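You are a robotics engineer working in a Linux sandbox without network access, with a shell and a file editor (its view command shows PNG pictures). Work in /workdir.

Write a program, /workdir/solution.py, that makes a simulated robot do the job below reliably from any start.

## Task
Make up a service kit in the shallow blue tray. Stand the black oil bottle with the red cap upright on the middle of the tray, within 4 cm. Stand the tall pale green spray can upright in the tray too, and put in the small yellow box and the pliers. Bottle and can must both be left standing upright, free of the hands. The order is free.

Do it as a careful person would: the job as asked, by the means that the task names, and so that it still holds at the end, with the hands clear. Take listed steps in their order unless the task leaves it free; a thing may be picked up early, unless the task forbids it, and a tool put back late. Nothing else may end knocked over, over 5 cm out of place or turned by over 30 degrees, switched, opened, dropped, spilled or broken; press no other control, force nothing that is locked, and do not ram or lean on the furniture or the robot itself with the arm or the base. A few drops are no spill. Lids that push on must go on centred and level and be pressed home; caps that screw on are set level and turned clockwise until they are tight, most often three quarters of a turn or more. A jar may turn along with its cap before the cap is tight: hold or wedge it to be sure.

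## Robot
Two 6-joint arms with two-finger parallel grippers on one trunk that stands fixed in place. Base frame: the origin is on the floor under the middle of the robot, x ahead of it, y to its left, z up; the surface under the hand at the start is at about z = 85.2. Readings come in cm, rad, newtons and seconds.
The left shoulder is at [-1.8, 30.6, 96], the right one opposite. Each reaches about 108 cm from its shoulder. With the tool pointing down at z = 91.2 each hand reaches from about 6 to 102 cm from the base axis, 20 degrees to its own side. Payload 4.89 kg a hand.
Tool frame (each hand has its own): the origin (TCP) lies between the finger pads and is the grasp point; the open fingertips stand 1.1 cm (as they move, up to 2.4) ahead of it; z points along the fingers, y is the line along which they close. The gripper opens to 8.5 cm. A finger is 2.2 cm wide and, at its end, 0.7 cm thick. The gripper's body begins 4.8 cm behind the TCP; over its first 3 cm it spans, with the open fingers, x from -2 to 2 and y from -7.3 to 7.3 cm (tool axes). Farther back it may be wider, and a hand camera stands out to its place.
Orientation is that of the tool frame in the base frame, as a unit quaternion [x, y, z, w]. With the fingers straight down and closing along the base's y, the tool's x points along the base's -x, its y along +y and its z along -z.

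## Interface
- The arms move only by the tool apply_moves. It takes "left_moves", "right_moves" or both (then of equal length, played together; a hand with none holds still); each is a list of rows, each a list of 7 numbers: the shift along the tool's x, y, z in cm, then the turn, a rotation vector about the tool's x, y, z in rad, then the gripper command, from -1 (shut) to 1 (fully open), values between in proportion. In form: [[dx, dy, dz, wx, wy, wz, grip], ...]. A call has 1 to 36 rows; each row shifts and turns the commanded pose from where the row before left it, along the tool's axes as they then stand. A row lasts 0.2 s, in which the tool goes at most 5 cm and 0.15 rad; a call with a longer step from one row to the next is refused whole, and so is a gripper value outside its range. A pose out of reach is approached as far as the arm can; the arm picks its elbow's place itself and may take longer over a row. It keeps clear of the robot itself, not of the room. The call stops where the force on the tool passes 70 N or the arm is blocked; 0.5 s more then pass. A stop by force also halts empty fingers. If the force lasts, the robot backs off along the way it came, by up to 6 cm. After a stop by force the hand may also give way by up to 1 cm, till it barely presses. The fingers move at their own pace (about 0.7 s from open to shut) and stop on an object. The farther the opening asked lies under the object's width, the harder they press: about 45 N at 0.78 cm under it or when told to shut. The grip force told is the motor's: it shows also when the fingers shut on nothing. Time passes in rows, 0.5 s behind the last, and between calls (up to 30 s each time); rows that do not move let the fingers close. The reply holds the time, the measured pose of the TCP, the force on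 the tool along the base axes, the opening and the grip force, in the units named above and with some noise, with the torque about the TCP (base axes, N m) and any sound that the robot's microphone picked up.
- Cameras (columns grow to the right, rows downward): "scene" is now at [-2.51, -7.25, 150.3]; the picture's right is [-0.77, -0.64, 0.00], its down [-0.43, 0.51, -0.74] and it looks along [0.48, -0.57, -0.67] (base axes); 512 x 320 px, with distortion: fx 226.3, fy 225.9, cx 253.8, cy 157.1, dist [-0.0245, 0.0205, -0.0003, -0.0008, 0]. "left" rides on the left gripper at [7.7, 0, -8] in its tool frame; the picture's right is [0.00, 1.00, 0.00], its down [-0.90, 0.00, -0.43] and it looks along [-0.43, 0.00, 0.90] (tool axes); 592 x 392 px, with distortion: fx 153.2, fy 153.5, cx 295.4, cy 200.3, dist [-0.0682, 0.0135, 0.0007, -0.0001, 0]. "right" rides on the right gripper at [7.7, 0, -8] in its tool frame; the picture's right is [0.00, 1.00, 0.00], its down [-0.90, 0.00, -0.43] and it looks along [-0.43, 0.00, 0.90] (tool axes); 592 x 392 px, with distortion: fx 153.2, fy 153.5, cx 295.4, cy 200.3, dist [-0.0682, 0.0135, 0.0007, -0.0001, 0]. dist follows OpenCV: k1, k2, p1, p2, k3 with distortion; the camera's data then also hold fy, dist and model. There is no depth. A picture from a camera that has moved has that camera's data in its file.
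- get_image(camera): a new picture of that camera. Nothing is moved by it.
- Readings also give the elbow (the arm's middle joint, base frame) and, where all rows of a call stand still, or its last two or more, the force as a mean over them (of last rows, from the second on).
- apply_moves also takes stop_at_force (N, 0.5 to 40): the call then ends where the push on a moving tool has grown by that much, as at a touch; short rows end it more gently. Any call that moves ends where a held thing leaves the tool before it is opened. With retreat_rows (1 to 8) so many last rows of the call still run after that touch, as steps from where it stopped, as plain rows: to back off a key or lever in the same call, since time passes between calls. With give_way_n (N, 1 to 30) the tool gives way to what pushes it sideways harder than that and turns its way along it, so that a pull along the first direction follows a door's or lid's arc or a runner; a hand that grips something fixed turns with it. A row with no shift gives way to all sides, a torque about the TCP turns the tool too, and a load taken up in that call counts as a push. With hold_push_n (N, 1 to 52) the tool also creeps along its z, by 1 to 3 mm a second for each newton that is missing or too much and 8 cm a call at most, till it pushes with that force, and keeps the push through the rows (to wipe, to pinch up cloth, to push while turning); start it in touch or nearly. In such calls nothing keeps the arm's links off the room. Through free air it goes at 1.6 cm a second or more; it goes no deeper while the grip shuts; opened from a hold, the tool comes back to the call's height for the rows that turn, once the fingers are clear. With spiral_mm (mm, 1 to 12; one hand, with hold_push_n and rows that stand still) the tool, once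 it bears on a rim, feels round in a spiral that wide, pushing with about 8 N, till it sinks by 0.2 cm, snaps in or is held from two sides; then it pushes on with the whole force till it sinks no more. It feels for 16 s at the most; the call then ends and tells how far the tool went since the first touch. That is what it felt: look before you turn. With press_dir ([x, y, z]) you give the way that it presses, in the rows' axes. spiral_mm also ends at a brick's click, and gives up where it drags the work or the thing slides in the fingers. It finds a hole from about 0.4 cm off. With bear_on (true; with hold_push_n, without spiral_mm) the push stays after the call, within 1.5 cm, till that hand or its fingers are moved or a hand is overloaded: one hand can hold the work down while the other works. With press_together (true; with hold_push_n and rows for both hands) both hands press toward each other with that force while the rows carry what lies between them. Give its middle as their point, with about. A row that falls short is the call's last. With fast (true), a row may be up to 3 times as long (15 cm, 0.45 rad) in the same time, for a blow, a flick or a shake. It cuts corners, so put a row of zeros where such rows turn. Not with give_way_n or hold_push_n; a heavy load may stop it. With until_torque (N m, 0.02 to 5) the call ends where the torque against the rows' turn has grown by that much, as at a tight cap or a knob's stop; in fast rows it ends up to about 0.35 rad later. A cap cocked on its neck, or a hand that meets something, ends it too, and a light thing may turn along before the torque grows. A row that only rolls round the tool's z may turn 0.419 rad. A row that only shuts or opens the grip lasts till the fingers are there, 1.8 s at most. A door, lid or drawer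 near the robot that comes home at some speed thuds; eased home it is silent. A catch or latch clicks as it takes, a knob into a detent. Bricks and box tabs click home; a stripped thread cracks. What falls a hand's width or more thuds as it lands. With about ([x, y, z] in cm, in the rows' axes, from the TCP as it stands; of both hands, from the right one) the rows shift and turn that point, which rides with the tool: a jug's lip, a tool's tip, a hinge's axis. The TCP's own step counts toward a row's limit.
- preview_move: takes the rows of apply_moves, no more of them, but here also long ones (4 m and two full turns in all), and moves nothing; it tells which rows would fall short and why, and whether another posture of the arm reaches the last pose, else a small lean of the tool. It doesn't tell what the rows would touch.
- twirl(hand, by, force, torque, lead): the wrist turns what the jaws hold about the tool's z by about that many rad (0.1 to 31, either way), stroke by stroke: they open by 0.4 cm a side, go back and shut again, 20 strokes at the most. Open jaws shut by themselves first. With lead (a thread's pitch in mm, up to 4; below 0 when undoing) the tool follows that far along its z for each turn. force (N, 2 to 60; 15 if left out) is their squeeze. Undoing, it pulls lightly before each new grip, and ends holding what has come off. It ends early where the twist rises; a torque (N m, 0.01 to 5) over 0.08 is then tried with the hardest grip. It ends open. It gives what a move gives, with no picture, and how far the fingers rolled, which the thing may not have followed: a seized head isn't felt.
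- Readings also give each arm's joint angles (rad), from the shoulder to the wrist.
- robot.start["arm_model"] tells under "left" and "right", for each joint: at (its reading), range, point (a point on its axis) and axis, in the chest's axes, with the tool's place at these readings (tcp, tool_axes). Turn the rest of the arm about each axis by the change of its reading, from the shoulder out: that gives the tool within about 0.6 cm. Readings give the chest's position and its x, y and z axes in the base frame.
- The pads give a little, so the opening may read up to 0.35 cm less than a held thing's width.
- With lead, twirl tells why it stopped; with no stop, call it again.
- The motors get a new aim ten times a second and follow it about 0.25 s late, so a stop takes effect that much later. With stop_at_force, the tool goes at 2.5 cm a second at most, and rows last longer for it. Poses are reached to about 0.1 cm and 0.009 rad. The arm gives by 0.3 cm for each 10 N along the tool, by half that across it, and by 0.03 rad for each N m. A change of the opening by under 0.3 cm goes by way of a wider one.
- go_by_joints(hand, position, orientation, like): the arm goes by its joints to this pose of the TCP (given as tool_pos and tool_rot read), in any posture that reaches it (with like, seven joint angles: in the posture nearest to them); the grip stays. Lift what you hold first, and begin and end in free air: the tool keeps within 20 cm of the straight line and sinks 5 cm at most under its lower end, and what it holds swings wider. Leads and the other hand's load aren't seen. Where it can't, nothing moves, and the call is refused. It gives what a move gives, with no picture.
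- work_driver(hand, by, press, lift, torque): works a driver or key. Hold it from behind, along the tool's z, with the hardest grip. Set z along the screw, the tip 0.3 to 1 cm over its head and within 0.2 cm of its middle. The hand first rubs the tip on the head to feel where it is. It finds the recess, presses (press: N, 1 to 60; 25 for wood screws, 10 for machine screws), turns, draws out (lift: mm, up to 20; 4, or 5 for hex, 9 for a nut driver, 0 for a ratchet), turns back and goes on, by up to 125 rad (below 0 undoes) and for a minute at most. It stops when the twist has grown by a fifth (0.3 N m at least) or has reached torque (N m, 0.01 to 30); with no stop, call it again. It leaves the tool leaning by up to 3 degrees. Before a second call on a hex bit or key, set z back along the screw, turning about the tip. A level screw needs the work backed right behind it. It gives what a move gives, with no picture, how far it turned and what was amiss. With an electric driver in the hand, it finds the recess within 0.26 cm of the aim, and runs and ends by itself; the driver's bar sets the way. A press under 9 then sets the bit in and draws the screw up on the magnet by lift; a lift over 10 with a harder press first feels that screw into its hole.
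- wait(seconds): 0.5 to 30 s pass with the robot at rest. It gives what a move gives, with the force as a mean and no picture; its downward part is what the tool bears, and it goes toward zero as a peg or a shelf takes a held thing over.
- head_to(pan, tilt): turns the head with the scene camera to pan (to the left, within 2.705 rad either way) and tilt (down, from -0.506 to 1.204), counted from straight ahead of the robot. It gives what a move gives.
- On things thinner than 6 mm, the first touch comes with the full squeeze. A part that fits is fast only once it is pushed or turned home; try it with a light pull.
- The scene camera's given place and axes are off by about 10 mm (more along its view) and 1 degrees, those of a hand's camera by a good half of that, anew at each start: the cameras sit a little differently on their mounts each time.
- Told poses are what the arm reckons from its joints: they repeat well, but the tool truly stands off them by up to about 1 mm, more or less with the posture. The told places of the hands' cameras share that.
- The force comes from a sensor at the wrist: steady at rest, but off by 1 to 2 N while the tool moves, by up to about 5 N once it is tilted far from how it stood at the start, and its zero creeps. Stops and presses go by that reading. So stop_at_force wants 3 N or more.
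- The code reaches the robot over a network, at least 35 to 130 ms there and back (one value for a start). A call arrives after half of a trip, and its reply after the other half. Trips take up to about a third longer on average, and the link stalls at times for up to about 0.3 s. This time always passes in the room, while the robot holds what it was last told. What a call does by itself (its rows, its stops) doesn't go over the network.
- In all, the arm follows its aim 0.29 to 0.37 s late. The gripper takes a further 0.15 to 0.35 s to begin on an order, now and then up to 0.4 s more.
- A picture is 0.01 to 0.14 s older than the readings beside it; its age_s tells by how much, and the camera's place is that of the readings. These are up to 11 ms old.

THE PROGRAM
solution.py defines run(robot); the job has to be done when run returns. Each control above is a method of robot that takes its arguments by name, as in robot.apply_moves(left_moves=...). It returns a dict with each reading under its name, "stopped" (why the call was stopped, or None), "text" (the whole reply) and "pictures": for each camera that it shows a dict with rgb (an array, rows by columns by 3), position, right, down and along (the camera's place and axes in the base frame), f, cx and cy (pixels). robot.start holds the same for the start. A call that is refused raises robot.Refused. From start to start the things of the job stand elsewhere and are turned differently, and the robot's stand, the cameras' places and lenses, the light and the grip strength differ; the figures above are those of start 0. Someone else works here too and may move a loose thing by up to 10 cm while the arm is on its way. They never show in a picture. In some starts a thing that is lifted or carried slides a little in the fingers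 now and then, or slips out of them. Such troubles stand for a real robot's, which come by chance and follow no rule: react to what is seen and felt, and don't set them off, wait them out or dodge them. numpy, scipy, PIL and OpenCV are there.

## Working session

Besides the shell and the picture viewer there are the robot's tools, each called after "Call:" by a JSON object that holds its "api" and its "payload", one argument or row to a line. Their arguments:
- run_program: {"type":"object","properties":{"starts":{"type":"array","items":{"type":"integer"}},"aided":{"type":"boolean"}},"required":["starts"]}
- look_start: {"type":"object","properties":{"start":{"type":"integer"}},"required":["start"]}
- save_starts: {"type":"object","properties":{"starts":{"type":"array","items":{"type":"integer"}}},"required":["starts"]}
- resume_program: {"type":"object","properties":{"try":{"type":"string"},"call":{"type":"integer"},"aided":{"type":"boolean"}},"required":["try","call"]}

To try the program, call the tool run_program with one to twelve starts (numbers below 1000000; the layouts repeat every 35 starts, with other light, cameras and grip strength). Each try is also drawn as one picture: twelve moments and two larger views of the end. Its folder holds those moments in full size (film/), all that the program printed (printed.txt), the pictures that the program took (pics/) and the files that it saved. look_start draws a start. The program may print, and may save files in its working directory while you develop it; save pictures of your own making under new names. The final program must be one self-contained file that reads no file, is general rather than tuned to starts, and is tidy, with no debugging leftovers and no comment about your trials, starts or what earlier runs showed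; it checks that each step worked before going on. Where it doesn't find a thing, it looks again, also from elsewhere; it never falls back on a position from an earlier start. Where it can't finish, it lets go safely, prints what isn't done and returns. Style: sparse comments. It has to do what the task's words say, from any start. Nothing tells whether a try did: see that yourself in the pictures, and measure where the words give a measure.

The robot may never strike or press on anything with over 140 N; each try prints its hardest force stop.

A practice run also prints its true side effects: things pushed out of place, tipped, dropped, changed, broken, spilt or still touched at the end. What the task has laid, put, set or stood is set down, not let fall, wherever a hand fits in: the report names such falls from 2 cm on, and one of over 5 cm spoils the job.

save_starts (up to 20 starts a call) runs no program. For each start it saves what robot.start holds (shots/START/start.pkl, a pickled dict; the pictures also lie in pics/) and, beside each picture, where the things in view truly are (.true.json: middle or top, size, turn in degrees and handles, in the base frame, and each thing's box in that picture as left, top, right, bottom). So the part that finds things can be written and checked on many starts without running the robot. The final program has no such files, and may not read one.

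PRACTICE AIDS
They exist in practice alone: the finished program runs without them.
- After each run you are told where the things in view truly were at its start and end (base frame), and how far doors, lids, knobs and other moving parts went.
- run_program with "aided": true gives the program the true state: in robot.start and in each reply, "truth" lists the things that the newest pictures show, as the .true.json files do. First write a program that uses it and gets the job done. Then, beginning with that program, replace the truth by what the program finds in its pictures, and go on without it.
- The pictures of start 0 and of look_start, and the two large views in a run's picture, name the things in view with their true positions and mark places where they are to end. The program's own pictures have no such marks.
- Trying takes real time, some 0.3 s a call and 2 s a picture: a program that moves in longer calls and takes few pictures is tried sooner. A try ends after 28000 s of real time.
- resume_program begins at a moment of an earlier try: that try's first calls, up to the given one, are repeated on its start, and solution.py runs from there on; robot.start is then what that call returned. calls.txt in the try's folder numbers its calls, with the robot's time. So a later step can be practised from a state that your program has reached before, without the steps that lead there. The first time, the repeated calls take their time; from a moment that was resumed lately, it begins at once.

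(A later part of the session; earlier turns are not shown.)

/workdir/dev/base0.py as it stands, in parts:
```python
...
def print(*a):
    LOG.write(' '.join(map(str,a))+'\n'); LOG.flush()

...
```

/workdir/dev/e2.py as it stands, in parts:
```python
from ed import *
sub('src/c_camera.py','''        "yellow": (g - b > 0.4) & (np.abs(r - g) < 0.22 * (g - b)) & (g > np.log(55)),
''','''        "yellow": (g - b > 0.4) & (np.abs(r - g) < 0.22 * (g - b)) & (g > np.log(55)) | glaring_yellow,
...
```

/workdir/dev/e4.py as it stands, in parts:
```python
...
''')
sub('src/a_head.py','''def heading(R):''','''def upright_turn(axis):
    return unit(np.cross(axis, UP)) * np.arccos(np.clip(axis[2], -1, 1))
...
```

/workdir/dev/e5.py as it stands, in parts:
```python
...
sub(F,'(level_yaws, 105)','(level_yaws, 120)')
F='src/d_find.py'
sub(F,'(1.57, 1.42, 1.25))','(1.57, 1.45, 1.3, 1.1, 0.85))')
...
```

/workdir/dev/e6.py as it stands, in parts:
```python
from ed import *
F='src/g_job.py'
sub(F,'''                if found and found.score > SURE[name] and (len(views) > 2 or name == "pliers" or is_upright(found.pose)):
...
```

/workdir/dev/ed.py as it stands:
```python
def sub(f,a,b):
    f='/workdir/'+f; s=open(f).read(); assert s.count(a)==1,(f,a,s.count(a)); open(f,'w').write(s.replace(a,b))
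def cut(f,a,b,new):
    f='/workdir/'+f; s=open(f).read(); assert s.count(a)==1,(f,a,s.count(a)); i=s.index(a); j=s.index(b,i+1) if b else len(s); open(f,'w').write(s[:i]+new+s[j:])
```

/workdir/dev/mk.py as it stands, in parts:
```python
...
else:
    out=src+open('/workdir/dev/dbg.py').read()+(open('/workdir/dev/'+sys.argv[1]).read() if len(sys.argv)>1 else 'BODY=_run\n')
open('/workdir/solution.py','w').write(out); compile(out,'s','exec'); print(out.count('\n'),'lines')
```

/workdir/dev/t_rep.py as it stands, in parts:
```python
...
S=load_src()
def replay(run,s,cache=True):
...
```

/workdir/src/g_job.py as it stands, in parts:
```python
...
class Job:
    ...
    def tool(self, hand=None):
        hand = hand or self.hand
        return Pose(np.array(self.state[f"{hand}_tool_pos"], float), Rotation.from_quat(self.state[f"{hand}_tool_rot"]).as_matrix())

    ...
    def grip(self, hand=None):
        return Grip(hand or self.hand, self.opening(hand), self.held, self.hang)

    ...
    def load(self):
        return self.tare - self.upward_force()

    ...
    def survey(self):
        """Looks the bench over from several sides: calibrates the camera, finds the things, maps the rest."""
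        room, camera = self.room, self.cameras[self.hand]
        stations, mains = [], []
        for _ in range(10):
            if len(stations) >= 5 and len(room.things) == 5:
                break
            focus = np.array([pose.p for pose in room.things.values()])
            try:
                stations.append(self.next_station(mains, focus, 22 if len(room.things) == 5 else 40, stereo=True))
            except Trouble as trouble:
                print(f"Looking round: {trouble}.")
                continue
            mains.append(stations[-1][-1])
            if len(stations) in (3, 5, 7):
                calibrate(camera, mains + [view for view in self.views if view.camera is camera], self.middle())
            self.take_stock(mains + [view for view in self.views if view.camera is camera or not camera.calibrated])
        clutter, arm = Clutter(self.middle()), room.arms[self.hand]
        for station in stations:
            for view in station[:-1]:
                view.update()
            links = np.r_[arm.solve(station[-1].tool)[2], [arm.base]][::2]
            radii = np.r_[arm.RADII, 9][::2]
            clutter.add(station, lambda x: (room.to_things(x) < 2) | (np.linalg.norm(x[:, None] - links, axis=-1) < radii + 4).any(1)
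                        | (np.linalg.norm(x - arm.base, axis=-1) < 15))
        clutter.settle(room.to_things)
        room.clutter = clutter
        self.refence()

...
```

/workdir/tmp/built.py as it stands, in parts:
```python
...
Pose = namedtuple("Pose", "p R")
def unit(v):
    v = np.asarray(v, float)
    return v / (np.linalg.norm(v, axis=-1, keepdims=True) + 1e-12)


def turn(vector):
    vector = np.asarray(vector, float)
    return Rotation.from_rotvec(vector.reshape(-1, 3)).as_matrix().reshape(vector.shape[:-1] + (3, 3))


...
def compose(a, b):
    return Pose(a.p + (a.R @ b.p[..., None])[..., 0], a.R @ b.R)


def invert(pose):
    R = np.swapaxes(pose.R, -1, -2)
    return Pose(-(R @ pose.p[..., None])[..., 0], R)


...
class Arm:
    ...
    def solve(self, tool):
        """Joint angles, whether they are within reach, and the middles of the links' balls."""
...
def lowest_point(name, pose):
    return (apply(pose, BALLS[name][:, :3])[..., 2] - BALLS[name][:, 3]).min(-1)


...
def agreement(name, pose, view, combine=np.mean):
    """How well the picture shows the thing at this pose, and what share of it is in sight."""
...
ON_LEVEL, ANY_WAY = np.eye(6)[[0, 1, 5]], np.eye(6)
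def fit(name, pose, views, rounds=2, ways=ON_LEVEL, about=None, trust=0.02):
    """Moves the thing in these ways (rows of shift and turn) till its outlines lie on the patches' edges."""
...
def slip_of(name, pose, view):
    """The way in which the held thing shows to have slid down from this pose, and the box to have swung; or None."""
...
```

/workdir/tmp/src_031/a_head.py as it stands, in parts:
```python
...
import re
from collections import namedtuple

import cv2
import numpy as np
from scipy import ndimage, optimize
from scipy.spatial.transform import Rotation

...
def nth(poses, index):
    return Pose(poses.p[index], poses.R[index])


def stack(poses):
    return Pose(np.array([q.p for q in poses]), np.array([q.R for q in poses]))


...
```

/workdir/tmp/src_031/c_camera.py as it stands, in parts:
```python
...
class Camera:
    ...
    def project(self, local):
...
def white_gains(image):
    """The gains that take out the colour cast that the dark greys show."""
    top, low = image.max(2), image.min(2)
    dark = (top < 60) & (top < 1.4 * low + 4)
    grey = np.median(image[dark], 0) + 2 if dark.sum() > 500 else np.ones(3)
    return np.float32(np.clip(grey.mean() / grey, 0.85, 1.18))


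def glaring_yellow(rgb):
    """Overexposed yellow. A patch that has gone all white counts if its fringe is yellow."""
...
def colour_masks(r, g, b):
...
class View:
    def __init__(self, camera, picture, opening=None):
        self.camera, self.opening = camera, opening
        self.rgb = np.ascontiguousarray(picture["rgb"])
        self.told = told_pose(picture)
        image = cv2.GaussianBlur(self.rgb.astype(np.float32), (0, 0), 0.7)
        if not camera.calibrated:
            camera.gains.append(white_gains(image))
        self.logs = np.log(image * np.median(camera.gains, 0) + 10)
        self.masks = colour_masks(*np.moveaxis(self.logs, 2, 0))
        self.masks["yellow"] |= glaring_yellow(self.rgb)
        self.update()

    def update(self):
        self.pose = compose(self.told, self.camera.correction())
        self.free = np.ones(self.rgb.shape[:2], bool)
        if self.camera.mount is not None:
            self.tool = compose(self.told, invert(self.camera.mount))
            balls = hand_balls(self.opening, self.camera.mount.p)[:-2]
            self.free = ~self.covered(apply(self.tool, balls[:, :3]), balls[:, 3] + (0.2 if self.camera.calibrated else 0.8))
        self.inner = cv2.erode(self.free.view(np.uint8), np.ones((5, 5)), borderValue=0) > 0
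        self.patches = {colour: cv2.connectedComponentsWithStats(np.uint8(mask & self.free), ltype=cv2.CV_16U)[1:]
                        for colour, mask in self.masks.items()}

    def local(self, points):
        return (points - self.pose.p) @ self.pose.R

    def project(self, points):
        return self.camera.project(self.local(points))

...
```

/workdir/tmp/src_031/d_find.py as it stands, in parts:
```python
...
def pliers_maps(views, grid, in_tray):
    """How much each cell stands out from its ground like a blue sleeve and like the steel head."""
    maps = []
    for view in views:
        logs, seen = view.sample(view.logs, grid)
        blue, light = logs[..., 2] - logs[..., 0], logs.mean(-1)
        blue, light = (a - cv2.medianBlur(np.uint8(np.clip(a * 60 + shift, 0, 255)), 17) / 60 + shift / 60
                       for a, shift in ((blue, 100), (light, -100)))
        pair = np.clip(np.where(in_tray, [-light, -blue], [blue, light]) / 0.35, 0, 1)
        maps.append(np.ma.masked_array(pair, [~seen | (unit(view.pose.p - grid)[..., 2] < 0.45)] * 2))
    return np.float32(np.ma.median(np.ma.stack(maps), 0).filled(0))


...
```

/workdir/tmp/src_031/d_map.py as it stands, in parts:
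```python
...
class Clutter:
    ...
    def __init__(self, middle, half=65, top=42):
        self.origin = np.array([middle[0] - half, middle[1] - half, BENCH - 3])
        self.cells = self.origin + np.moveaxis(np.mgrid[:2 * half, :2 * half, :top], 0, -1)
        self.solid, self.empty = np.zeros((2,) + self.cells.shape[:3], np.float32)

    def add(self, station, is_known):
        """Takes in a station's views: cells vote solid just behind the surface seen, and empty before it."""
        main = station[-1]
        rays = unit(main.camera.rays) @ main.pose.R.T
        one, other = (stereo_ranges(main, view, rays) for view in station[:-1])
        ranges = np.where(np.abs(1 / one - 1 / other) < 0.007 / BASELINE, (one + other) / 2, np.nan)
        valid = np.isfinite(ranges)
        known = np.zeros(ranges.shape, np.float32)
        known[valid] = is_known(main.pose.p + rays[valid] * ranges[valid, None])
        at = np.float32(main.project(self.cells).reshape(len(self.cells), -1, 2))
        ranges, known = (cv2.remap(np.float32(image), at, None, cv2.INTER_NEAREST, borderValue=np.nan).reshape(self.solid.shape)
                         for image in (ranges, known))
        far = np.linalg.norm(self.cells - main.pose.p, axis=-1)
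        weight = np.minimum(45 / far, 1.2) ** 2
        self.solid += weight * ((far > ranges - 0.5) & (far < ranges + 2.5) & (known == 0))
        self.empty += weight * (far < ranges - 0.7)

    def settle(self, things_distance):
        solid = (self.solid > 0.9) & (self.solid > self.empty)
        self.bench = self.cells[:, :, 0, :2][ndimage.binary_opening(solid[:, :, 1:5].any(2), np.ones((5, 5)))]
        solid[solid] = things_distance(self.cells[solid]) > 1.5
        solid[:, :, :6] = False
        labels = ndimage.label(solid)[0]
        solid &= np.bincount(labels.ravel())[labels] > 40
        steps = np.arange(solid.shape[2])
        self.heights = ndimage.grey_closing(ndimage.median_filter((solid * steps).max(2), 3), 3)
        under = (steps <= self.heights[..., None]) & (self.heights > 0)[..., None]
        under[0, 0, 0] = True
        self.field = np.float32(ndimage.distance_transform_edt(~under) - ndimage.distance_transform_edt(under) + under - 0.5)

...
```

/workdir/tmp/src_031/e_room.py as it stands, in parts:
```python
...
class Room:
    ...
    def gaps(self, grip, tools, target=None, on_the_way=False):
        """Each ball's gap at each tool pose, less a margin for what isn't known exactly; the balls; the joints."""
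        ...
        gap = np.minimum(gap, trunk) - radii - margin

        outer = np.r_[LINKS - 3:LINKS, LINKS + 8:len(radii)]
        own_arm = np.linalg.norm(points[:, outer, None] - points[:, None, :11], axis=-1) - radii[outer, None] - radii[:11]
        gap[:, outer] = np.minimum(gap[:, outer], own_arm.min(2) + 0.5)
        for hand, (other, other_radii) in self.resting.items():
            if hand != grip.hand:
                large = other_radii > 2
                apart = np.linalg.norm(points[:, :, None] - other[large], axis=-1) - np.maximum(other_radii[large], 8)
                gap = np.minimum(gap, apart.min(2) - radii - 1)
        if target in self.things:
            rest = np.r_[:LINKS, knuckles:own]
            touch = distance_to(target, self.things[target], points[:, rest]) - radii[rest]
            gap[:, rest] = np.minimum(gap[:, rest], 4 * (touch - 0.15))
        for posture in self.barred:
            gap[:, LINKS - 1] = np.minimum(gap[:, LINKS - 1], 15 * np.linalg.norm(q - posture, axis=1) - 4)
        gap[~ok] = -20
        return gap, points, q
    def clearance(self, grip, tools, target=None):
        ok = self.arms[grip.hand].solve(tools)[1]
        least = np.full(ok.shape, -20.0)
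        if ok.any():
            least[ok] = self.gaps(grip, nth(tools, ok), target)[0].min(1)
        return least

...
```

View /workdir/runs/033_start203/film.png

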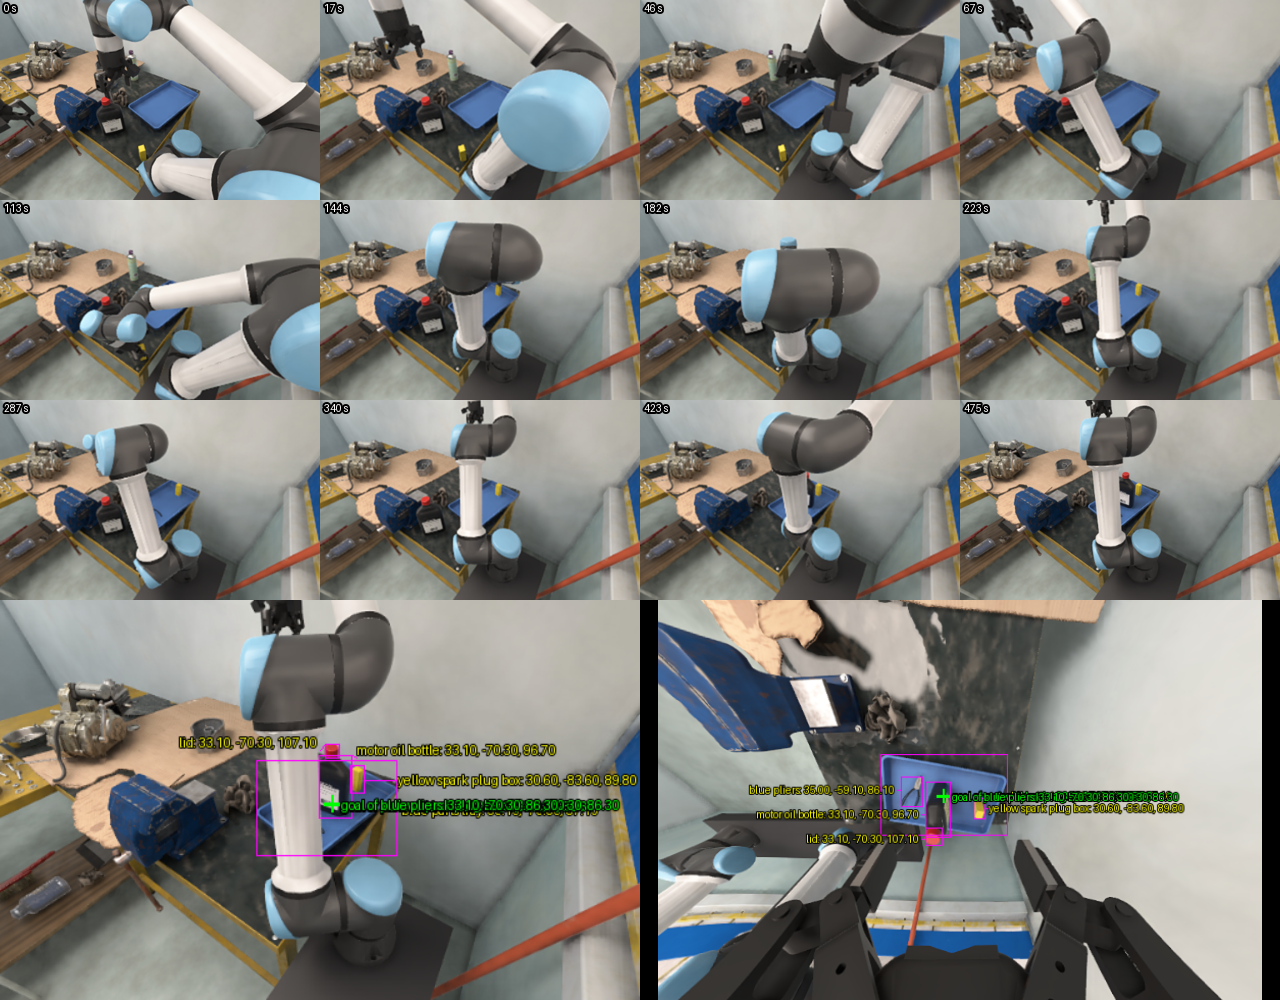

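```bash
cd /workdir; sed -n '38,185p' runs/033_start203/calls.txt | awk '{printf "%s:%s:%s ", $1,$2,substr($4,1,3)}'; echo; cat > dev/t_path.py <<'E'
import sys,glob,json
run,s,a,b=sys.argv[1],sys.argv[2],int(sys.argv[3]),int(sys.argv[4])
calls=[l.split() for l in open(f'/workdir/runs/{run}_start{s}/calls.txt') if 'get_image' in l]
for c,f in zip(calls,sorted(glob.glob(f'/workdir/runs/{run}_start{s}/pics/*_right.json'))[1:]):
    if a<=int(c[0])<=b: d=json.load(open(f)); print(c[0],c[1],f[-14:-11],d['position'],d['along'])
E
python dev/t_path.py 033 203 60 170
```

```text
38:71.0:get 39:94.3:pre 40:97.8:app 41:98.0:get 42:100.0:app 43:100.1:get 44:102.2:app 45:102.3:get 46:103.3:app 47:105.7:app 48:105.9:get 49:108.4:app 50:108.8:get 51:111.0:app 52:111.2:get 53:113.0:app 54:113.1:get 55:114.1:pre 56:115.0:app 57:115.2:get 58:117.6:app 59:117.8:get 60:120.3:app 61:120.4:get 62:123.1:app 63:123.2:get 64:125.8:app 65:125.9:get 66:126.2:get 67:129.7:app 68:131.4:app 69:133.6:app 70:133.7:get 71:143.7:pre 72:148.5:app 73:148.7:get 74:150.7:app 75:150.8:get 76:152.8:app 77:152.9:get 78:154.2:app 79:156.4:app 80:156.6:get 81:159.2:app 82:159.3:get 83:161.6:app 84:163.3:app 85:163.4:get 86:165.6:pre 87:168.1:app 88:168.2:get 89:171.2:app 90:171.4:get 91:174.6:app 92:174.7:get 93:177.8:app 94:177.9:get 95:179.5:app 96:179.6:get 97:182.0:app 98:183.6:app 99:183.7:get 100:184.1:pre 101:185.0:app 102:185.2:get 103:186.9:app 104:187.1:get 105:187.3:get 106:195.1:app 107:200.4:app 108:202.3:app 109:204.4:app 110:204.8:pre 111:207.9:app 112:208.0:get 113:208.4:pre 114:213.0:app 115:213.1:get 116:223.0:pre 117:227.6:app 118:227.7:get 119:229.7:app 120:229.8:get 121:231.8:app 122:231.9:get 123:233.1:app 124:235.4:app 125:235.6:get 126:238.1:app 127:238.2:get 128:240.6:app 129:242.3:app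 130:242.4:get 131:242.8:pre 132:244.9:app 133:245.1:get 134:246.1:app 135:246.2:get 136:246.4:get 137:249.2:app 138:250.7:app 139:250.9:get 140:251.2:pre 141:252.1:app 142:252.3:get 143:254.1:app 144:254.4:get 145:254.6:get 146:262.2:app 147:268.3:app 148:270.0:app 149:272.2:app 150:272.3:get 151:280.8:pre 152:287.1:app 153:287.2:get 154:289.2:app 155:289.4:get 156:290.4:app 157:292.7:app 158:292.9:get 159:295.3:app 160:295.4:get 161:297.9:app 162:298.1:get 163:300.8:app 164:300.9:get 165:302.2:pre 166:304.0:app 167:304.1:get 168:307.4:app 169:307.6:get 170:310.2:app 171:312.5:app 172:314.7:app 173:315.0:pre 174:319.1:app 175:319.2:get 176:319.6:pre 177:322.6:app 178:322.7:get 179:323.4:pre 180:327.1:app 181:327.3:get 182:327.9:pre 183:331.6:app 184:331.8:get 185:332.4:pre 
61 120.4 076 [30.97, -59.08, 105.85] [-0.0284, -0.0688, -0.9973]
63 123.2 078 [31.74, -73.36, 104.33] [-0.0247, -0.0772, -0.9967]
65 125.9 080 [29.99, -86.28, 105.06] [-0.0124, -0.0759, -0.9971]
66 126.2 081 [29.99, -86.27, 105.05] [-0.0126, -0.0757, -0.9971]
70 133.7 086 [30.7, -82.78, 108.62] [-0.0189, -0.0813, -0.9966]
73 148.7 090 [77.2, -67.21, 121.17] [-0.205, 0.3879, -0.8986]
75 150.8 092 [77.16, -67.15, 112.04] [-0.1947, 0.3814, -0.9037]
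77 152.9 095 [77.18, -67.14, 102.72] [-0.2006, 0.3808, -0.9027]
80 156.6 098 [76.81, -66.87, 99.22] [-0.1975, 0.3829, -0.9025]
82 159.3 100 [76.92, -66.76, 95.72] [-0.2009, 0.3808, -0.9025]
85 163.4 104 [76.91, -66.76, 96.75] [-0.2015, 0.3811, -0.9023]
88 168.2 107 [76.91, -66.84, 112.6] [-0.2015, 0.382, -0.902]
90 171.4 110 [59.1, -73.04, 112.56] [0.1471, 0.4067, -0.9016]
92 174.7 112 [42.72, -69.39, 112.68] [0.392, 0.1615, -0.9057]
94 177.9 114 [30.56, -58.72, 112.51] [0.3948, -0.1806, -0.9008]
96 179.6 116 [30.64, -58.7, 109.16] [0.3847, -0.1785, -0.9056]
99 183.7 120 [30.7, -58.52, 108.62] [0.3875, -0.1898, -0.9021]
102 185.2 123 [30.7, -58.52, 109.06] [0.3876, -0.19, -0.9021]
104 187.1 125 [25.32, -56.08, 109.2] [0.3812, -0.1809, -0.9067]
105 187.3 126 [25.26, -56.02, 109.16] [0.3816, -0.1813, -0.9063]
112 208.0 135 [27.35, -58.48, 131.19] [0.4647, -0.3059, -0.8309]
115 213.1 138 [62.2, -79.62, 137.11] [-0.4727, -0.1625, -0.8661]
118 227.7 142 [30.31, -58.59, 121.11] [0.3937, -0.1757, -0.9023]
120 229.8 144 [30.32, -58.56, 112.19] [0.3934, -0.1763, -0.9023]
122 231.9 146 [30.19, -58.6, 103.15] [0.3889, -0.1695, -0.9055]
125 235.6 150 [30.21, -58.49, 99.6] [0.3892, -0.1822, -0.9029]
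127 238.2 152 [30.19, -58.55, 96.09] [0.391, -0.1786, -0.9029]
130 242.4 155 [30.21, -58.57, 97.07] [0.3918, -0.1788, -0.9025]
133 245.1 158 [30.17, -58.63, 109.11] [0.3915, -0.1791, -0.9026]
135 246.2 160 [30.5, -58.57, 109.1] [0.3889, -0.1865, -0.9022]
136 246.4 161 [30.5, -58.57, 109.1] [0.3889, -0.1864, -0.9023]
139 250.9 165 [30.61, -58.64, 107.79] [0.3826, -0.1846, -0.9052]
142 252.3 168 [30.62, -58.62, 109.16] [0.3828, -0.1843, -0.9053]
144 254.4 170 [25.58, -56.14, 109.12] [0.3861, -0.1855, -0.9036]
145 254.6 171 [25.58, -56.14, 109.12] [0.3863, -0.1856, -0.9035]
150 272.3 177 [30.54, -58.64, 103.01] [0.3893, -0.1856, -0.9022]
153 287.2 181 [68.4, -72.48, 123.51] [0.0704, -0.6311, -0.7725]
155 289.4 183 [68.22, -72.23, 114.02] [0.0853, -0.6327, -0.7696]
158 292.9 186 [68.62, -75.52, 112.53] [0.0758, -0.6304, -0.7726]
160 295.4 188 [69.09, -78.64, 111.09] [0.079, -0.6357, -0.768]
162 298.1 190 [69.03, -78.67, 111.11] [0.082, -0.6346, -0.7686]
164 300.9 192 [69.0, -78.64, 112.25] [0.0829, -0.6353, -0.7679]
167 304.1 196 [69.01, -78.69, 114.12] [0.0822, -0.6341, -0.7689]
169 307.6 198 [54.23, -79.08, 114.57] [0.0092, -0.6391, -0.7691]
```

```bash
cd /workdir; grep -l 'SLID can' runs/*/log.txt | while read f; do echo "$f $(grep -c . $f) $(grep -h 'SLID can' $f | sed 's/.*SLID can//; s/; SLID.*//' | uniq | head -6 | tr '\n' ' ') $(grep -c 'can slipped' $f)"; done | cut -c1-260; echo; grep -h '^options [-0-9.]* can' runs/03[01]_*/log.txt runs/024_*/log.txt runs/028_*/log.txt | awk '{gsub(/\]/,"",$7); printf "%s:%d ", $4, atan2(sqrt(1-$7*$7),-$7)*57.3}'; cd runs/033_start203/pics; python -c "
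import cv2,numpy as np
L=[cv2.imread(f'{n}_right.png') for n in ('196','198')]
import glob
fs=sorted(glob.glob('*_right.png')); i=fs.index('198_right.png'); print(fs[i+1:i+5])
L+=[cv2.imread(f) for f in fs[i+1:i+3]]
L=[(255*(a/255.)**.8).astype(np.uint8) for a in L]
cv2.imwrite('/workdir/v/m.png',np.vstack([np.hstack(L[i:i+2]) for i in (0,2)]))"
```

```text
runs/015_start3/log.txt 207  [-0.1, 0.0, -0.5]  [-0.1, 0.1, -0.5]  [0.0, 0.2, -0.6]  [-0.0, 0.1, -0.6]  [-0.0, 0.2, -0.6]  0
runs/016_start32/log.txt 194  [-0.0, 0.1, -1.1]  [-0.1, 0.0, -1.1]  [0.0, 0.2, -1.2]  [0.0, 0.1, -1.2]  0
runs/016_start7/log.txt 736  [-0.1, -0.1, -0.5]  [-0.1, -0.0, -0.5]  [-0.2, -0.1, -0.5]  [-0.1, -0.1, -0.5]  [-0.2, -0.1, -0.5]  1
runs/021_start13/log.txt 317  [-0.0, -0.0, -0.7]  [0.0, 0.0, -0.7]  0
runs/021_start21/log.txt 252  [-0.1, -0.1, -0.6]  [-0.2, -0.2, -0.6]  [-0.2, -0.1, -0.6]  [-0.2, -0.2, -0.6]  0
runs/022_start13/log.txt 221  [0.0, 0.0, -0.5]  [0.0, -0.0, -0.5]  [0.0, 0.0, -0.6]  [-0.0, -0.1, -0.5]  [0.0, 0.0, -1.2]  [-0.0, -0.0, -1.1]  0
runs/022_start21/log.txt 262  [0.0, 0.0, -0.9]  [-0.1, -0.2, -3.2]  [-0.1, -0.2, -4.9]  [-0.1, -0.0, -0.7]  [-0.1, -0.0, -0.6]  [-0.0, -0.0, -0.7]  1
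runs/022_start24/log.txt 405  [0.0, -0.1, -0.3]  [-0.0, -0.0, -0.4]  [-0.0, -0.0, -0.3]  0
runs/022_start3/log.txt 246  [0.1, 0.1, -0.8]  [0.0, 0.1, -0.9]  [0.1, 0.1, -0.9]  0
runs/022_start30/log.txt 222  [0.0, 0.1, -2.3]  [0.0, -0.0, -2.3]  [0.0, 0.1, -2.3]  [0.0, -0.0, -2.4]  [0.1, -0.1, -2.4]  0
runs/022_start7/log.txt 227  [-0.0, 0.0, -0.4]  [0.0, 0.1, -0.3]  [0.0, 0.0, -0.3]  [-0.1, -0.0, -0.8]  [-0.0, 0.0, -0.8]  [-0.1, -0.1, -0.8]  0
runs/024_start109/log.txt 214  [-0.1, -0.0, -0.4]  0
runs/024_start121/log.txt 237  [0.0, 0.0, -2.2]  [0.0, 0.1, -2.2]  [0.0, -0.0, -2.2]  [0.1, -0.0, -2.2]  [-0.0, -0.0, -2.2]  0
runs/024_start127/log.txt 232  [-0.0, -0.1, -2.5]  [0.1, -0.1, -2.6]  [0.0, -0.1, -2.5]  [-0.0, -0.2, -2.6]  [-0.0, -0.1, -2.6]  [0.0, -0.1, -2.6]  0
runs/028_start156/log.txt 398  [-0.1, -0.0, -0.5] tilt 0  [-0.1, -0.0, -0.6] tilt 0  [0.0, -0.1, -0.5] tilt 1  [-0.1, -0.1, -0.5] tilt 1  0
runs/028_start165/log.txt 304  [-0.1, -0.0, -0.9] tilt 0  [-0.1, -0.0, -1.0] tilt 0  [-0.1, -0.1, -1.0] tilt 0  0
runs/031_start185/log.txt 236  [-0.0, -0.0, -0.3] tilt 1  0
runs/032_start173/log.txt 407  [0.3, 0.0, -0.2] tilt 83  [0.1, 0.0, -0.3] tilt 38  [-0.2, -0.0, -1.0] tilt 8  [-0.2, -0.1, -1.7] tilt 7  [-0.2, -0.0, -1.7] tilt 7  [-0.2, -0.1, -1.7] tilt 8  1

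1.1:65 0.77:71 1.77:71 1.1:55 0.43:55 1.1:55 1.1:65 1.1:55 0.58:55 1.1:55 0.86:71 1.1:55 1.7:55 1.1:71 1.1:55 1.1:55 1.1:71 0.1:55 1.1:71 1.1:71 0.66:65 1.1:55 1.1:71 1.1:55 1.1:55 1.1:55 1.1:55 1.1:55 1.1:65 1.1:55 1.1:55 ['204_right.png', '208_right.png', '211_right.png', '214_right.png']
```

View /workdir/v/m.png

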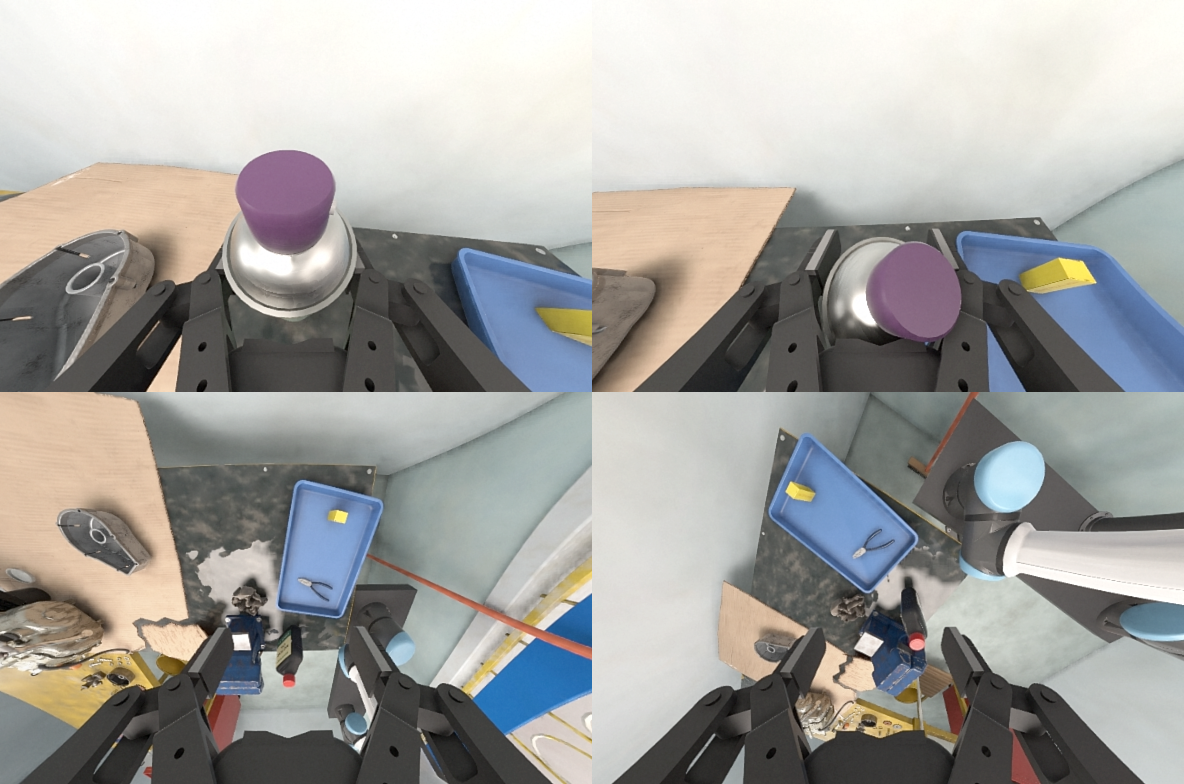

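```bash
cd /workdir; for s in 209 210; do echo $s; sed -n '39,125p' runs/033_start$s/calls.txt | awk '{printf "%s:%s:%s ", $1,$2,substr($4,1,1)}'; echo; python dev/t_path.py 033 $s 40 115 | awk '{printf "%s/%s z%s ", $1,$3,$6}'; echo; done; cd runs/033_start203/pics; python -c "
import cv2,numpy as np
L=[cv2.imread(f'{n}_right.png')[60:330,146:446] for n in ('100','104','107','110','116','120','125','152','155','158','165','177')]
L=[(255*(a/255.)**.7).astype(np.uint8) for a in L]
cv2.imwrite('/workdir/v/m.png',np.vstack([np.hstack(L[i:i+4]) for i in (0,4,8)]))"
```

```text
209
39:66.3:g 40:96.3:p 41:100.8:a 42:100.9:g 43:102.8:a 44:102.8:g 45:104.8:a 46:104.8:g 47:106.8:a 48:106.8:g 49:108.7:a 50:108.8:g 51:109.8:a 52:112.0:a 53:112.1:g 54:114.4:a 55:114.5:g 56:116.4:a 57:116.5:g 58:118.2:a 59:118.3:g 60:118.6:p 61:119.4:a 62:119.5:g 63:121.7:a 64:121.7:g 65:124.1:a 66:124.2:g 67:125.2:a 68:125.3:g 69:128.7:a 70:130.6:a 71:132.6:a 72:132.7:g 73:142.0:p 74:145.9:a 75:146.0:g 76:147.9:a 77:148.0:g 78:149.9:a 79:150.0:g 80:151.1:a 81:153.3:a 82:153.4:g 83:155.9:a 84:156.0:g 85:158.2:a 86:159.9:a 87:159.9:g 88:160.9:p 89:163.0:a 90:164.9:a 91:166.9:a 92:167.1:p 93:170.6:a 94:170.6:g 95:170.9:p 96:176.2:a 97:176.2:g 98:187.6:p 99:193.4:a 100:193.5:g 101:195.4:a 102:195.5:g 103:197.4:a 104:197.5:g 105:198.7:a 106:200.9:a 107:201.0:g 108:203.5:a 109:203.6:g 110:205.9:a 111:207.6:a 112:207.7:g 113:208.4:p 114:210.8:a 115:210.9:g 116:213.4:a 117:213.5:g 118:216.1:a 119:216.2:g 120:218.7:a 121:218.8:g 122:220.4:a 123:220.5:g 124:225.8:a 125:229.5:a 
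42/052 z149.95] 44/055 z141.25] 46/057 z132.53] 48/059 z125.62] 50/062 z116.99] 53/065 z114.93] 55/067 z112.89] 57/070 z112.91] 59/072 z113.85] 62/075 z115.13] 64/078 z118.15] 66/080 z117.17] 68/082 z115.82] 72/087 z117.3] 75/091 z122.3] 77/093 z113.02] 79/096 z103.86] 82/099 z100.29] 84/101 z96.88] 87/105 z97.87] 94/113 z137.24] 97/117 z137.15] 100/121 z122.34] 102/123 z113.01] 104/126 z103.78] 107/129 z100.38] 109/131 z96.86] 112/134 z97.8] 115/138 z113.67] 
210
39:87.0:p 40:91.6:a 41:91.7:g 42:93.8:a 43:94.0:g 44:96.1:a 45:96.2:g 46:97.6:a 47:100.0:a 48:100.1:g 49:102.8:a 50:102.9:g 51:105.2:a 52:107.0:a 53:107.1:g 54:109.2:p 55:110.9:a 56:112.7:a 57:114.9:a 58:115.2:p 59:118.8:a 60:119.0:g 61:119.3:p 62:124.8:a 63:124.9:g 64:137.6:p 65:142.4:a 66:142.6:g 67:144.7:a 68:144.8:g 69:146.9:a 70:147.0:g 71:148.3:a 72:150.7:a 73:150.8:g 74:153.5:a 75:153.6:g 76:155.9:a 77:157.7:a 78:157.9:g 79:159.3:p 80:161.3:a 81:161.5:g 82:163.6:a 83:163.7:g 84:166.2:a 85:166.3:g 86:169.0:a 87:169.1:g 88:171.7:a 89:171.8:g 90:173.7:a 91:173.8:g 92:179.3:a 93:183.1:a 94:184.9:a 95:187.1:a 96:187.2:g 97:198.6:p 98:203.0:a 99:203.2:g 100:205.1:a 101:205.2:g 102:207.1:a 103:207.2:g 104:208.4:a 105:210.7:a 106:210.9:g 107:213.4:a 108:213.6:g 109:215.9:a 110:216.0:g 111:217.9:a 112:218.1:g 113:218.7:p 114:219.8:a 115:219.9:g 116:222.8:a 117:223.0:g 118:224.2:a 119:224.3:g 120:227.9:a 121:229.9:a 122:232.1:a 123:232.3:g 124:239.4:p 125:244.1:a 
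41/051 z117.5] 43/054 z107.96] 45/056 z98.43] 48/060 z95.29] 50/062 z92.19] 53/066 z93.12] 60/075 z137.24] 63/078 z137.0] 66/082 z123.0] 68/084 z113.73] 70/087 z104.53] 73/090 z101.14] 75/092 z97.71] 78/096 z98.72] 81/099 z108.17] 83/101 z117.65] 85/104 z117.68] 87/106 z117.64] 89/108 z117.73] 91/110 z111.11] 96/116 z104.91] 99/120 z121.21] 101/122 z113.85] 103/124 z106.52] 106/128 z102.89] 108/130 z99.43] 110/132 z99.48] 112/134 z100.5] 115/137 z102.14] 
```

View /workdir/v/m.png

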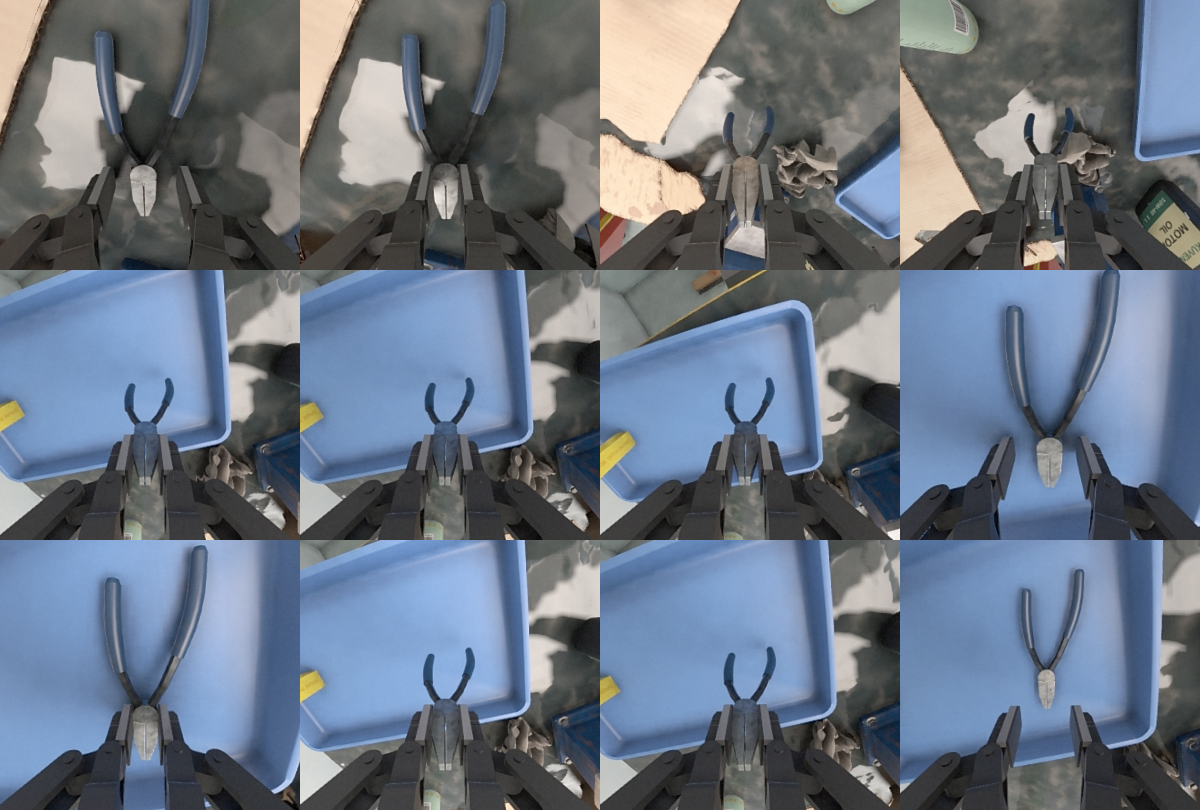

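```bash
cd /workdir; for n in can box bottle; do echo "== $n"; grep -H "^slide $n" runs/02[3-9]_*/log.txt runs/03[0-2]_*/log.txt | awk '{n++; h[int($5*10)]++; if($5<0.6) low=low" "$1":"$3"/"$4"/"$5} END{for(i=0;i<=10;i++) printf "%d:%d ", i, h[i]; print ""; gsub(/runs\//,"",low); gsub(/\/log.txt:slide/,"",low); print substr(low,1,1500)}'; done; cat > dev/e8.py <<'E'
from t_rep import *
j,V=replay('033',203)
pose=j.room.things['can']; print(pose.p)
v=V(190,6.4); pose=S.fit('can',pose,[V(186)],rounds=3,ways=S.ON_LEVEL[:2],trust=1.0)
seen=S.fit('can',pose,[V(192,6.4)],ways=S.ANY_WAY[:3],trust=0.3); v=V(192,6.4); app=S.compose(S.invert(v.tool),seen)
print(v.tool.p,seen.p)
S.log=print
for n in (192,196,198):
    v=V(n,6.4); P=S.compose(v.tool,app); S.slip_of('can',P,v)
    best=[]
    side=S.unit(np.cross(S.UP,v.tool.R[:,1]))
    for d in np.arange(0,6,.25):
        for a in np.arange(-.6,.61,.05):
          for b in np.arange(-.4,.41,.2):
            R=S.turn(a*side+b*v.tool.R[:,1]); Q=S.Pose(v.tool.p+R@(P.p-d*S.UP-v.tool.p),R@P.R)
            best.append((round(S.agreement('can',Q,v)[0],2),d,round(a,2),round(b,2),round(S.lowest_point('can',Q)-S.BENCH,1)))
    print(n,[tuple(map(float,b)) for b in sorted(best)[-5:]])
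E
cd dev; python e8.py
```

```text
== can
0:0 1:0 2:0 3:9 4:24 5:24 6:20 7:37 8:17 9:90 10:24 
 024_start105:0/0.0/0.54 024_start105:0/0.0/0.43 024_start105:0/0.0/0.53 024_start105:0/0.0/0.56 024_start113:0/0.0/0.41 024_start113:0/0.0/0.38 024_start113:0/0.0/0.55 024_start113:0/0.0/0.56 024_start117:0/0.0/0.57 024_start117:0/0.0/0.57 024_start121:0/0.0/0.42 024_start121:0/0.0/0.47 024_start121:0/0.0/0.45 024_start122:0/0.0/0.48 024_start122:0/0.0/0.48 024_start125:0/0.0/0.57 024_start125:0/0.0/0.47 024_start125:0/0.0/0.47 028_start156:0/0.0/0.49 028_start156:0/0.5/0.45 028_start156:0/0.0/0.49 028_start156:0/0.0/0.49 028_start156:0/0.0/0.5 028_start156:0/0.0/0.5 029_start167:0/0.25/0.46 029_start167:0/0.25/0.45 029_start167:0/0.25/0.44 029_start169:0/0.25/0.41 029_start169:0/0.25/0.42 029_start169:0/0.0/0.4 029_start169:0/0.0/0.42 029_start169:0/0.0/0.36 029_start169:0/0.0/0.36 031_start174:0/0.0/0.4 031_start174:0/0.0/0.4 031_start175:0/0.0/0.58 031_start175:0/0.0/0.39 031_start175:0/0.0/0.39 031_start175:0/0.0/0.4 031_start175:0/0.0/0.41 031_start179:0/0.0/0.5 031_start179:0/0.0/0.5 032_start168:0/0.0/0.3 032_start168:0/0.0/0.31 032_start173:0/1.0/0.55 032_start173:0/0.0/0.58 032_start173:0/0.0/0.59 032_start173:0/0.75/0.51 032_start173:0/0.0/0.53 032_start173:0/0.0/0.52 032_start173:0/0.0/0.53 032_start173:0/0.0/0.53 032_start184:0/0.0/0.55 032_start184:0/0.0/0.54 032_start184:0/0.0/0.5 032_start184:0/0.0/0.39 032_start184:0/0.0/0.39
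== box
0:0 1:0 2:0 3:0 4:0 5:0 6:2 7:8 8:29 9:91 10:116 

== bottle
0:0 1:0 2:0 3:0 4:0 5:0 6:9 7:4 8:17 9:99 10:93 

[ 69.6267899  -82.43564517  85.2       ]
[ 69.47626509 -82.66430457 101.85969951] [ 69.46730703 -82.32551665  85.63046981]
slide can 0 0.0 1.010069982504374 1.010069982504374
192 [(0.87, 0.25, 0.05, 0.0, 0.1), (0.88, 0.0, 0.05, 0.0, 0.3), (0.89, 0.5, 0.0, 0.0, -0.1), (0.95, 0.25, 0.0, 0.0, 0.2), (0.97, 0.0, 0.0, 0.0, 0.4)]
slide can 0 0.0 1.009882529367658 1.009882529367658
196 [(0.87, 0.25, 0.05, 0.0, 1.9), (0.88, 0.0, 0.05, 0.0, 2.2), (0.89, 0.5, 0.0, 0.0, 1.8), (0.95, 0.25, 0.0, 0.0, 2.0), (0.97, 0.0, 0.0, 0.0, 2.3)]
slide can 0 0.0 0.04 0.04
198 [(0.8, 1.5, 0.2, 0.4, 1.8), (0.82, 0.5, 0.2, 0.4, 2.7), (0.82, 1.25, 0.2, 0.4, 2.1), (0.84, 0.75, 0.2, 0.4, 2.5), (0.84, 1.0, 0.2, 0.4, 2.3)]
```

```bash
cd /workdir/dev; cat > /tmp/p1.py <<'E'
import sys; sys.path.insert(0,'/workdir/dev')
from ed import *
sub('src/a_head.py','from collections import namedtuple\n','from collections import namedtuple\nfrom functools import cached_property\n')
cut('src/c_camera.py','        image = cv2.GaussianBlur(self.rgb.astype(np.float32), (0, 0), 0.7)\n        if not','    def update(self):','''        if not camera.calibrated:
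            camera.gains.append(white_gains(self.smoothed()))
        self.update()

    def smoothed(self):
        return cv2.GaussianBlur(self.rgb.astype(np.float32), (0, 0), 0.7)

    @cached_property
    def logs(self):
        return np.log(self.smoothed() * np.median(self.camera.gains, 0) + 10)

    @cached_property
    def masks(self):
        masks = colour_masks(*np.moveaxis(self.logs, 2, 0))
        masks["yellow"] |= glaring_yellow(self.rgb)
        return masks

    @cached_property
    def patches(self):
        return {colour: cv2.connectedComponentsWithStats(np.uint8(mask & self.free), ltype=cv2.CV_16U)[1:]
                for colour, mask in self.masks.items()}

''')
cut('src/c_camera.py','        self.patches = {colour: cv2','\n    def local','        vars(self).pop("patches", None)\n')
sub('src/d_find.py','''        maps.append(np.ma.masked_array(pair, [~seen | (unit(view.pose.p - grid)[..., 2] < 0.45)] * 2))
    return np.float32(np.ma.median(np.ma.stack(maps), 0).filled(0))''','''        maps.append(np.float32(np.where(seen & (unit(view.pose.p - grid)[..., 2] > 0.45), pair, np.nan)))
    maps = np.sort(maps, 0)
    count = np.isfinite(maps).sum(0)
    return np.nan_to_num(np.take_along_axis(maps, np.array([(count - 1) // 2, count // 2]), 0).mean(0))''')
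cut('src/d_map.py','        at = np.float32(main.project(self.cells)','    def settle','''        images = np.float32(np.dstack([ranges, known]))
        for cells, solid, empty in zip(self.cells, self.solid, self.empty):
            ranges, known = np.moveaxis(cv2.remap(images, np.float32(main.project(cells)), None, cv2.INTER_NEAREST,
                                                  borderValue=(np.nan, np.nan)), 2, 0)
            far = np.linalg.norm(cells - main.pose.p, axis=-1)
            weight = np.minimum(45 / far, 1.2) ** 2
            solid += weight * ((far > ranges - 0.5) & (far < ranges + 2.5) & (known == 0))
            empty += weight * (far < ranges - 0.7)

''')
sub('src/d_map.py','self.cells = self.origin + np.moveaxis(np.mgrid[:2 * half, :2 * half, :top], 0, -1)','self.cells = np.float32(self.origin) + np.moveaxis(np.indices((2 * half, 2 * half, top), np.float32), 0, -1)')
sub('src/e_room.py','''        ok = self.arms[grip.hand].solve(tools)[1]
        least = np.full(ok.shape, -20.0)
        if ok.any():
            least[ok] = self.gaps(grip, nth(tools, ok), target)[0].min(1)
        return least''','''        least, within_reach = np.full(len(tools.p), -20.0), np.flatnonzero(self.arms[grip.hand].solve(tools)[1])
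        for batch in (within_reach[i:i + 60] for i in range(0, len(within_reach), 60)):
            least[batch] = self.gaps(grip, nth(tools, batch), target)[0].min(1)
        return least''')
sub('src/e_room.py','''                apart = np.linalg.norm(points[:, :, None] - other[large], axis=-1) - np.maximum(other_radii[large], 8)
                gap = np.minimum(gap, apart.min(2) - radii - 1)''','''                apart = cdist(points.reshape(-1, 3), other[large]) - np.maximum(other_radii[large], 8)
                gap = np.minimum(gap, apart.min(1).reshape(gap.shape) - radii - 1)''')
sub('src/a_head.py','from scipy.spatial.transform','from scipy.spatial.distance import cdist\nfrom scipy.spatial.transform')
sub('src/g_job.py','''        for station in stations:
            for view in station[:-1]:''','''        while stations:
            station = stations.pop()
            for view in station[:-1]:''')
sub('src/g_job.py','(np.linalg.norm(x[:, None] - links, axis=-1) < radii + 4)','(cdist(x, links) < radii + 4)')
E
python /tmp/p1.py; python t_mem.py
```

```text
base 93
{'tray': [31.48, -68.26, 85.2, 1.69], 'bottle': [49.76, -30.97, 85.2, 1.57], 'box': [23.77, -23.91, 85.2, 1.47], 'can': [57.63, -73.34, 85.2, -0.24], 'pliers': [71.8, -73.1, 85.2, -0.93]} 8831
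pliers (np.float64(-0.09), np.float64(-4.04))
box (np.float64(1.1), np.float64(5.28))
can (np.float64(-0.27), np.float64(-1.02))
bottle (np.float64(-0.27), np.float64(1.04))
__init__ peak 120 extra 14 after 112 cpu 0.2
locate peak 192 extra 22 after 192 cpu 14.6
calibrate peak 206 extra 18 after 184 cpu 2.5
locate_pliers peak 229 extra 37 after 202 cpu 4.9
add peak 332 extra 128 after 230 cpu 4.6
settle peak 268 extra 38 after 241 cpu 0.2
next_station peak 241 extra 0 after 241 cpu 0.3
plan_pick peak 241 extra 0 after 241 cpu 20.2
```

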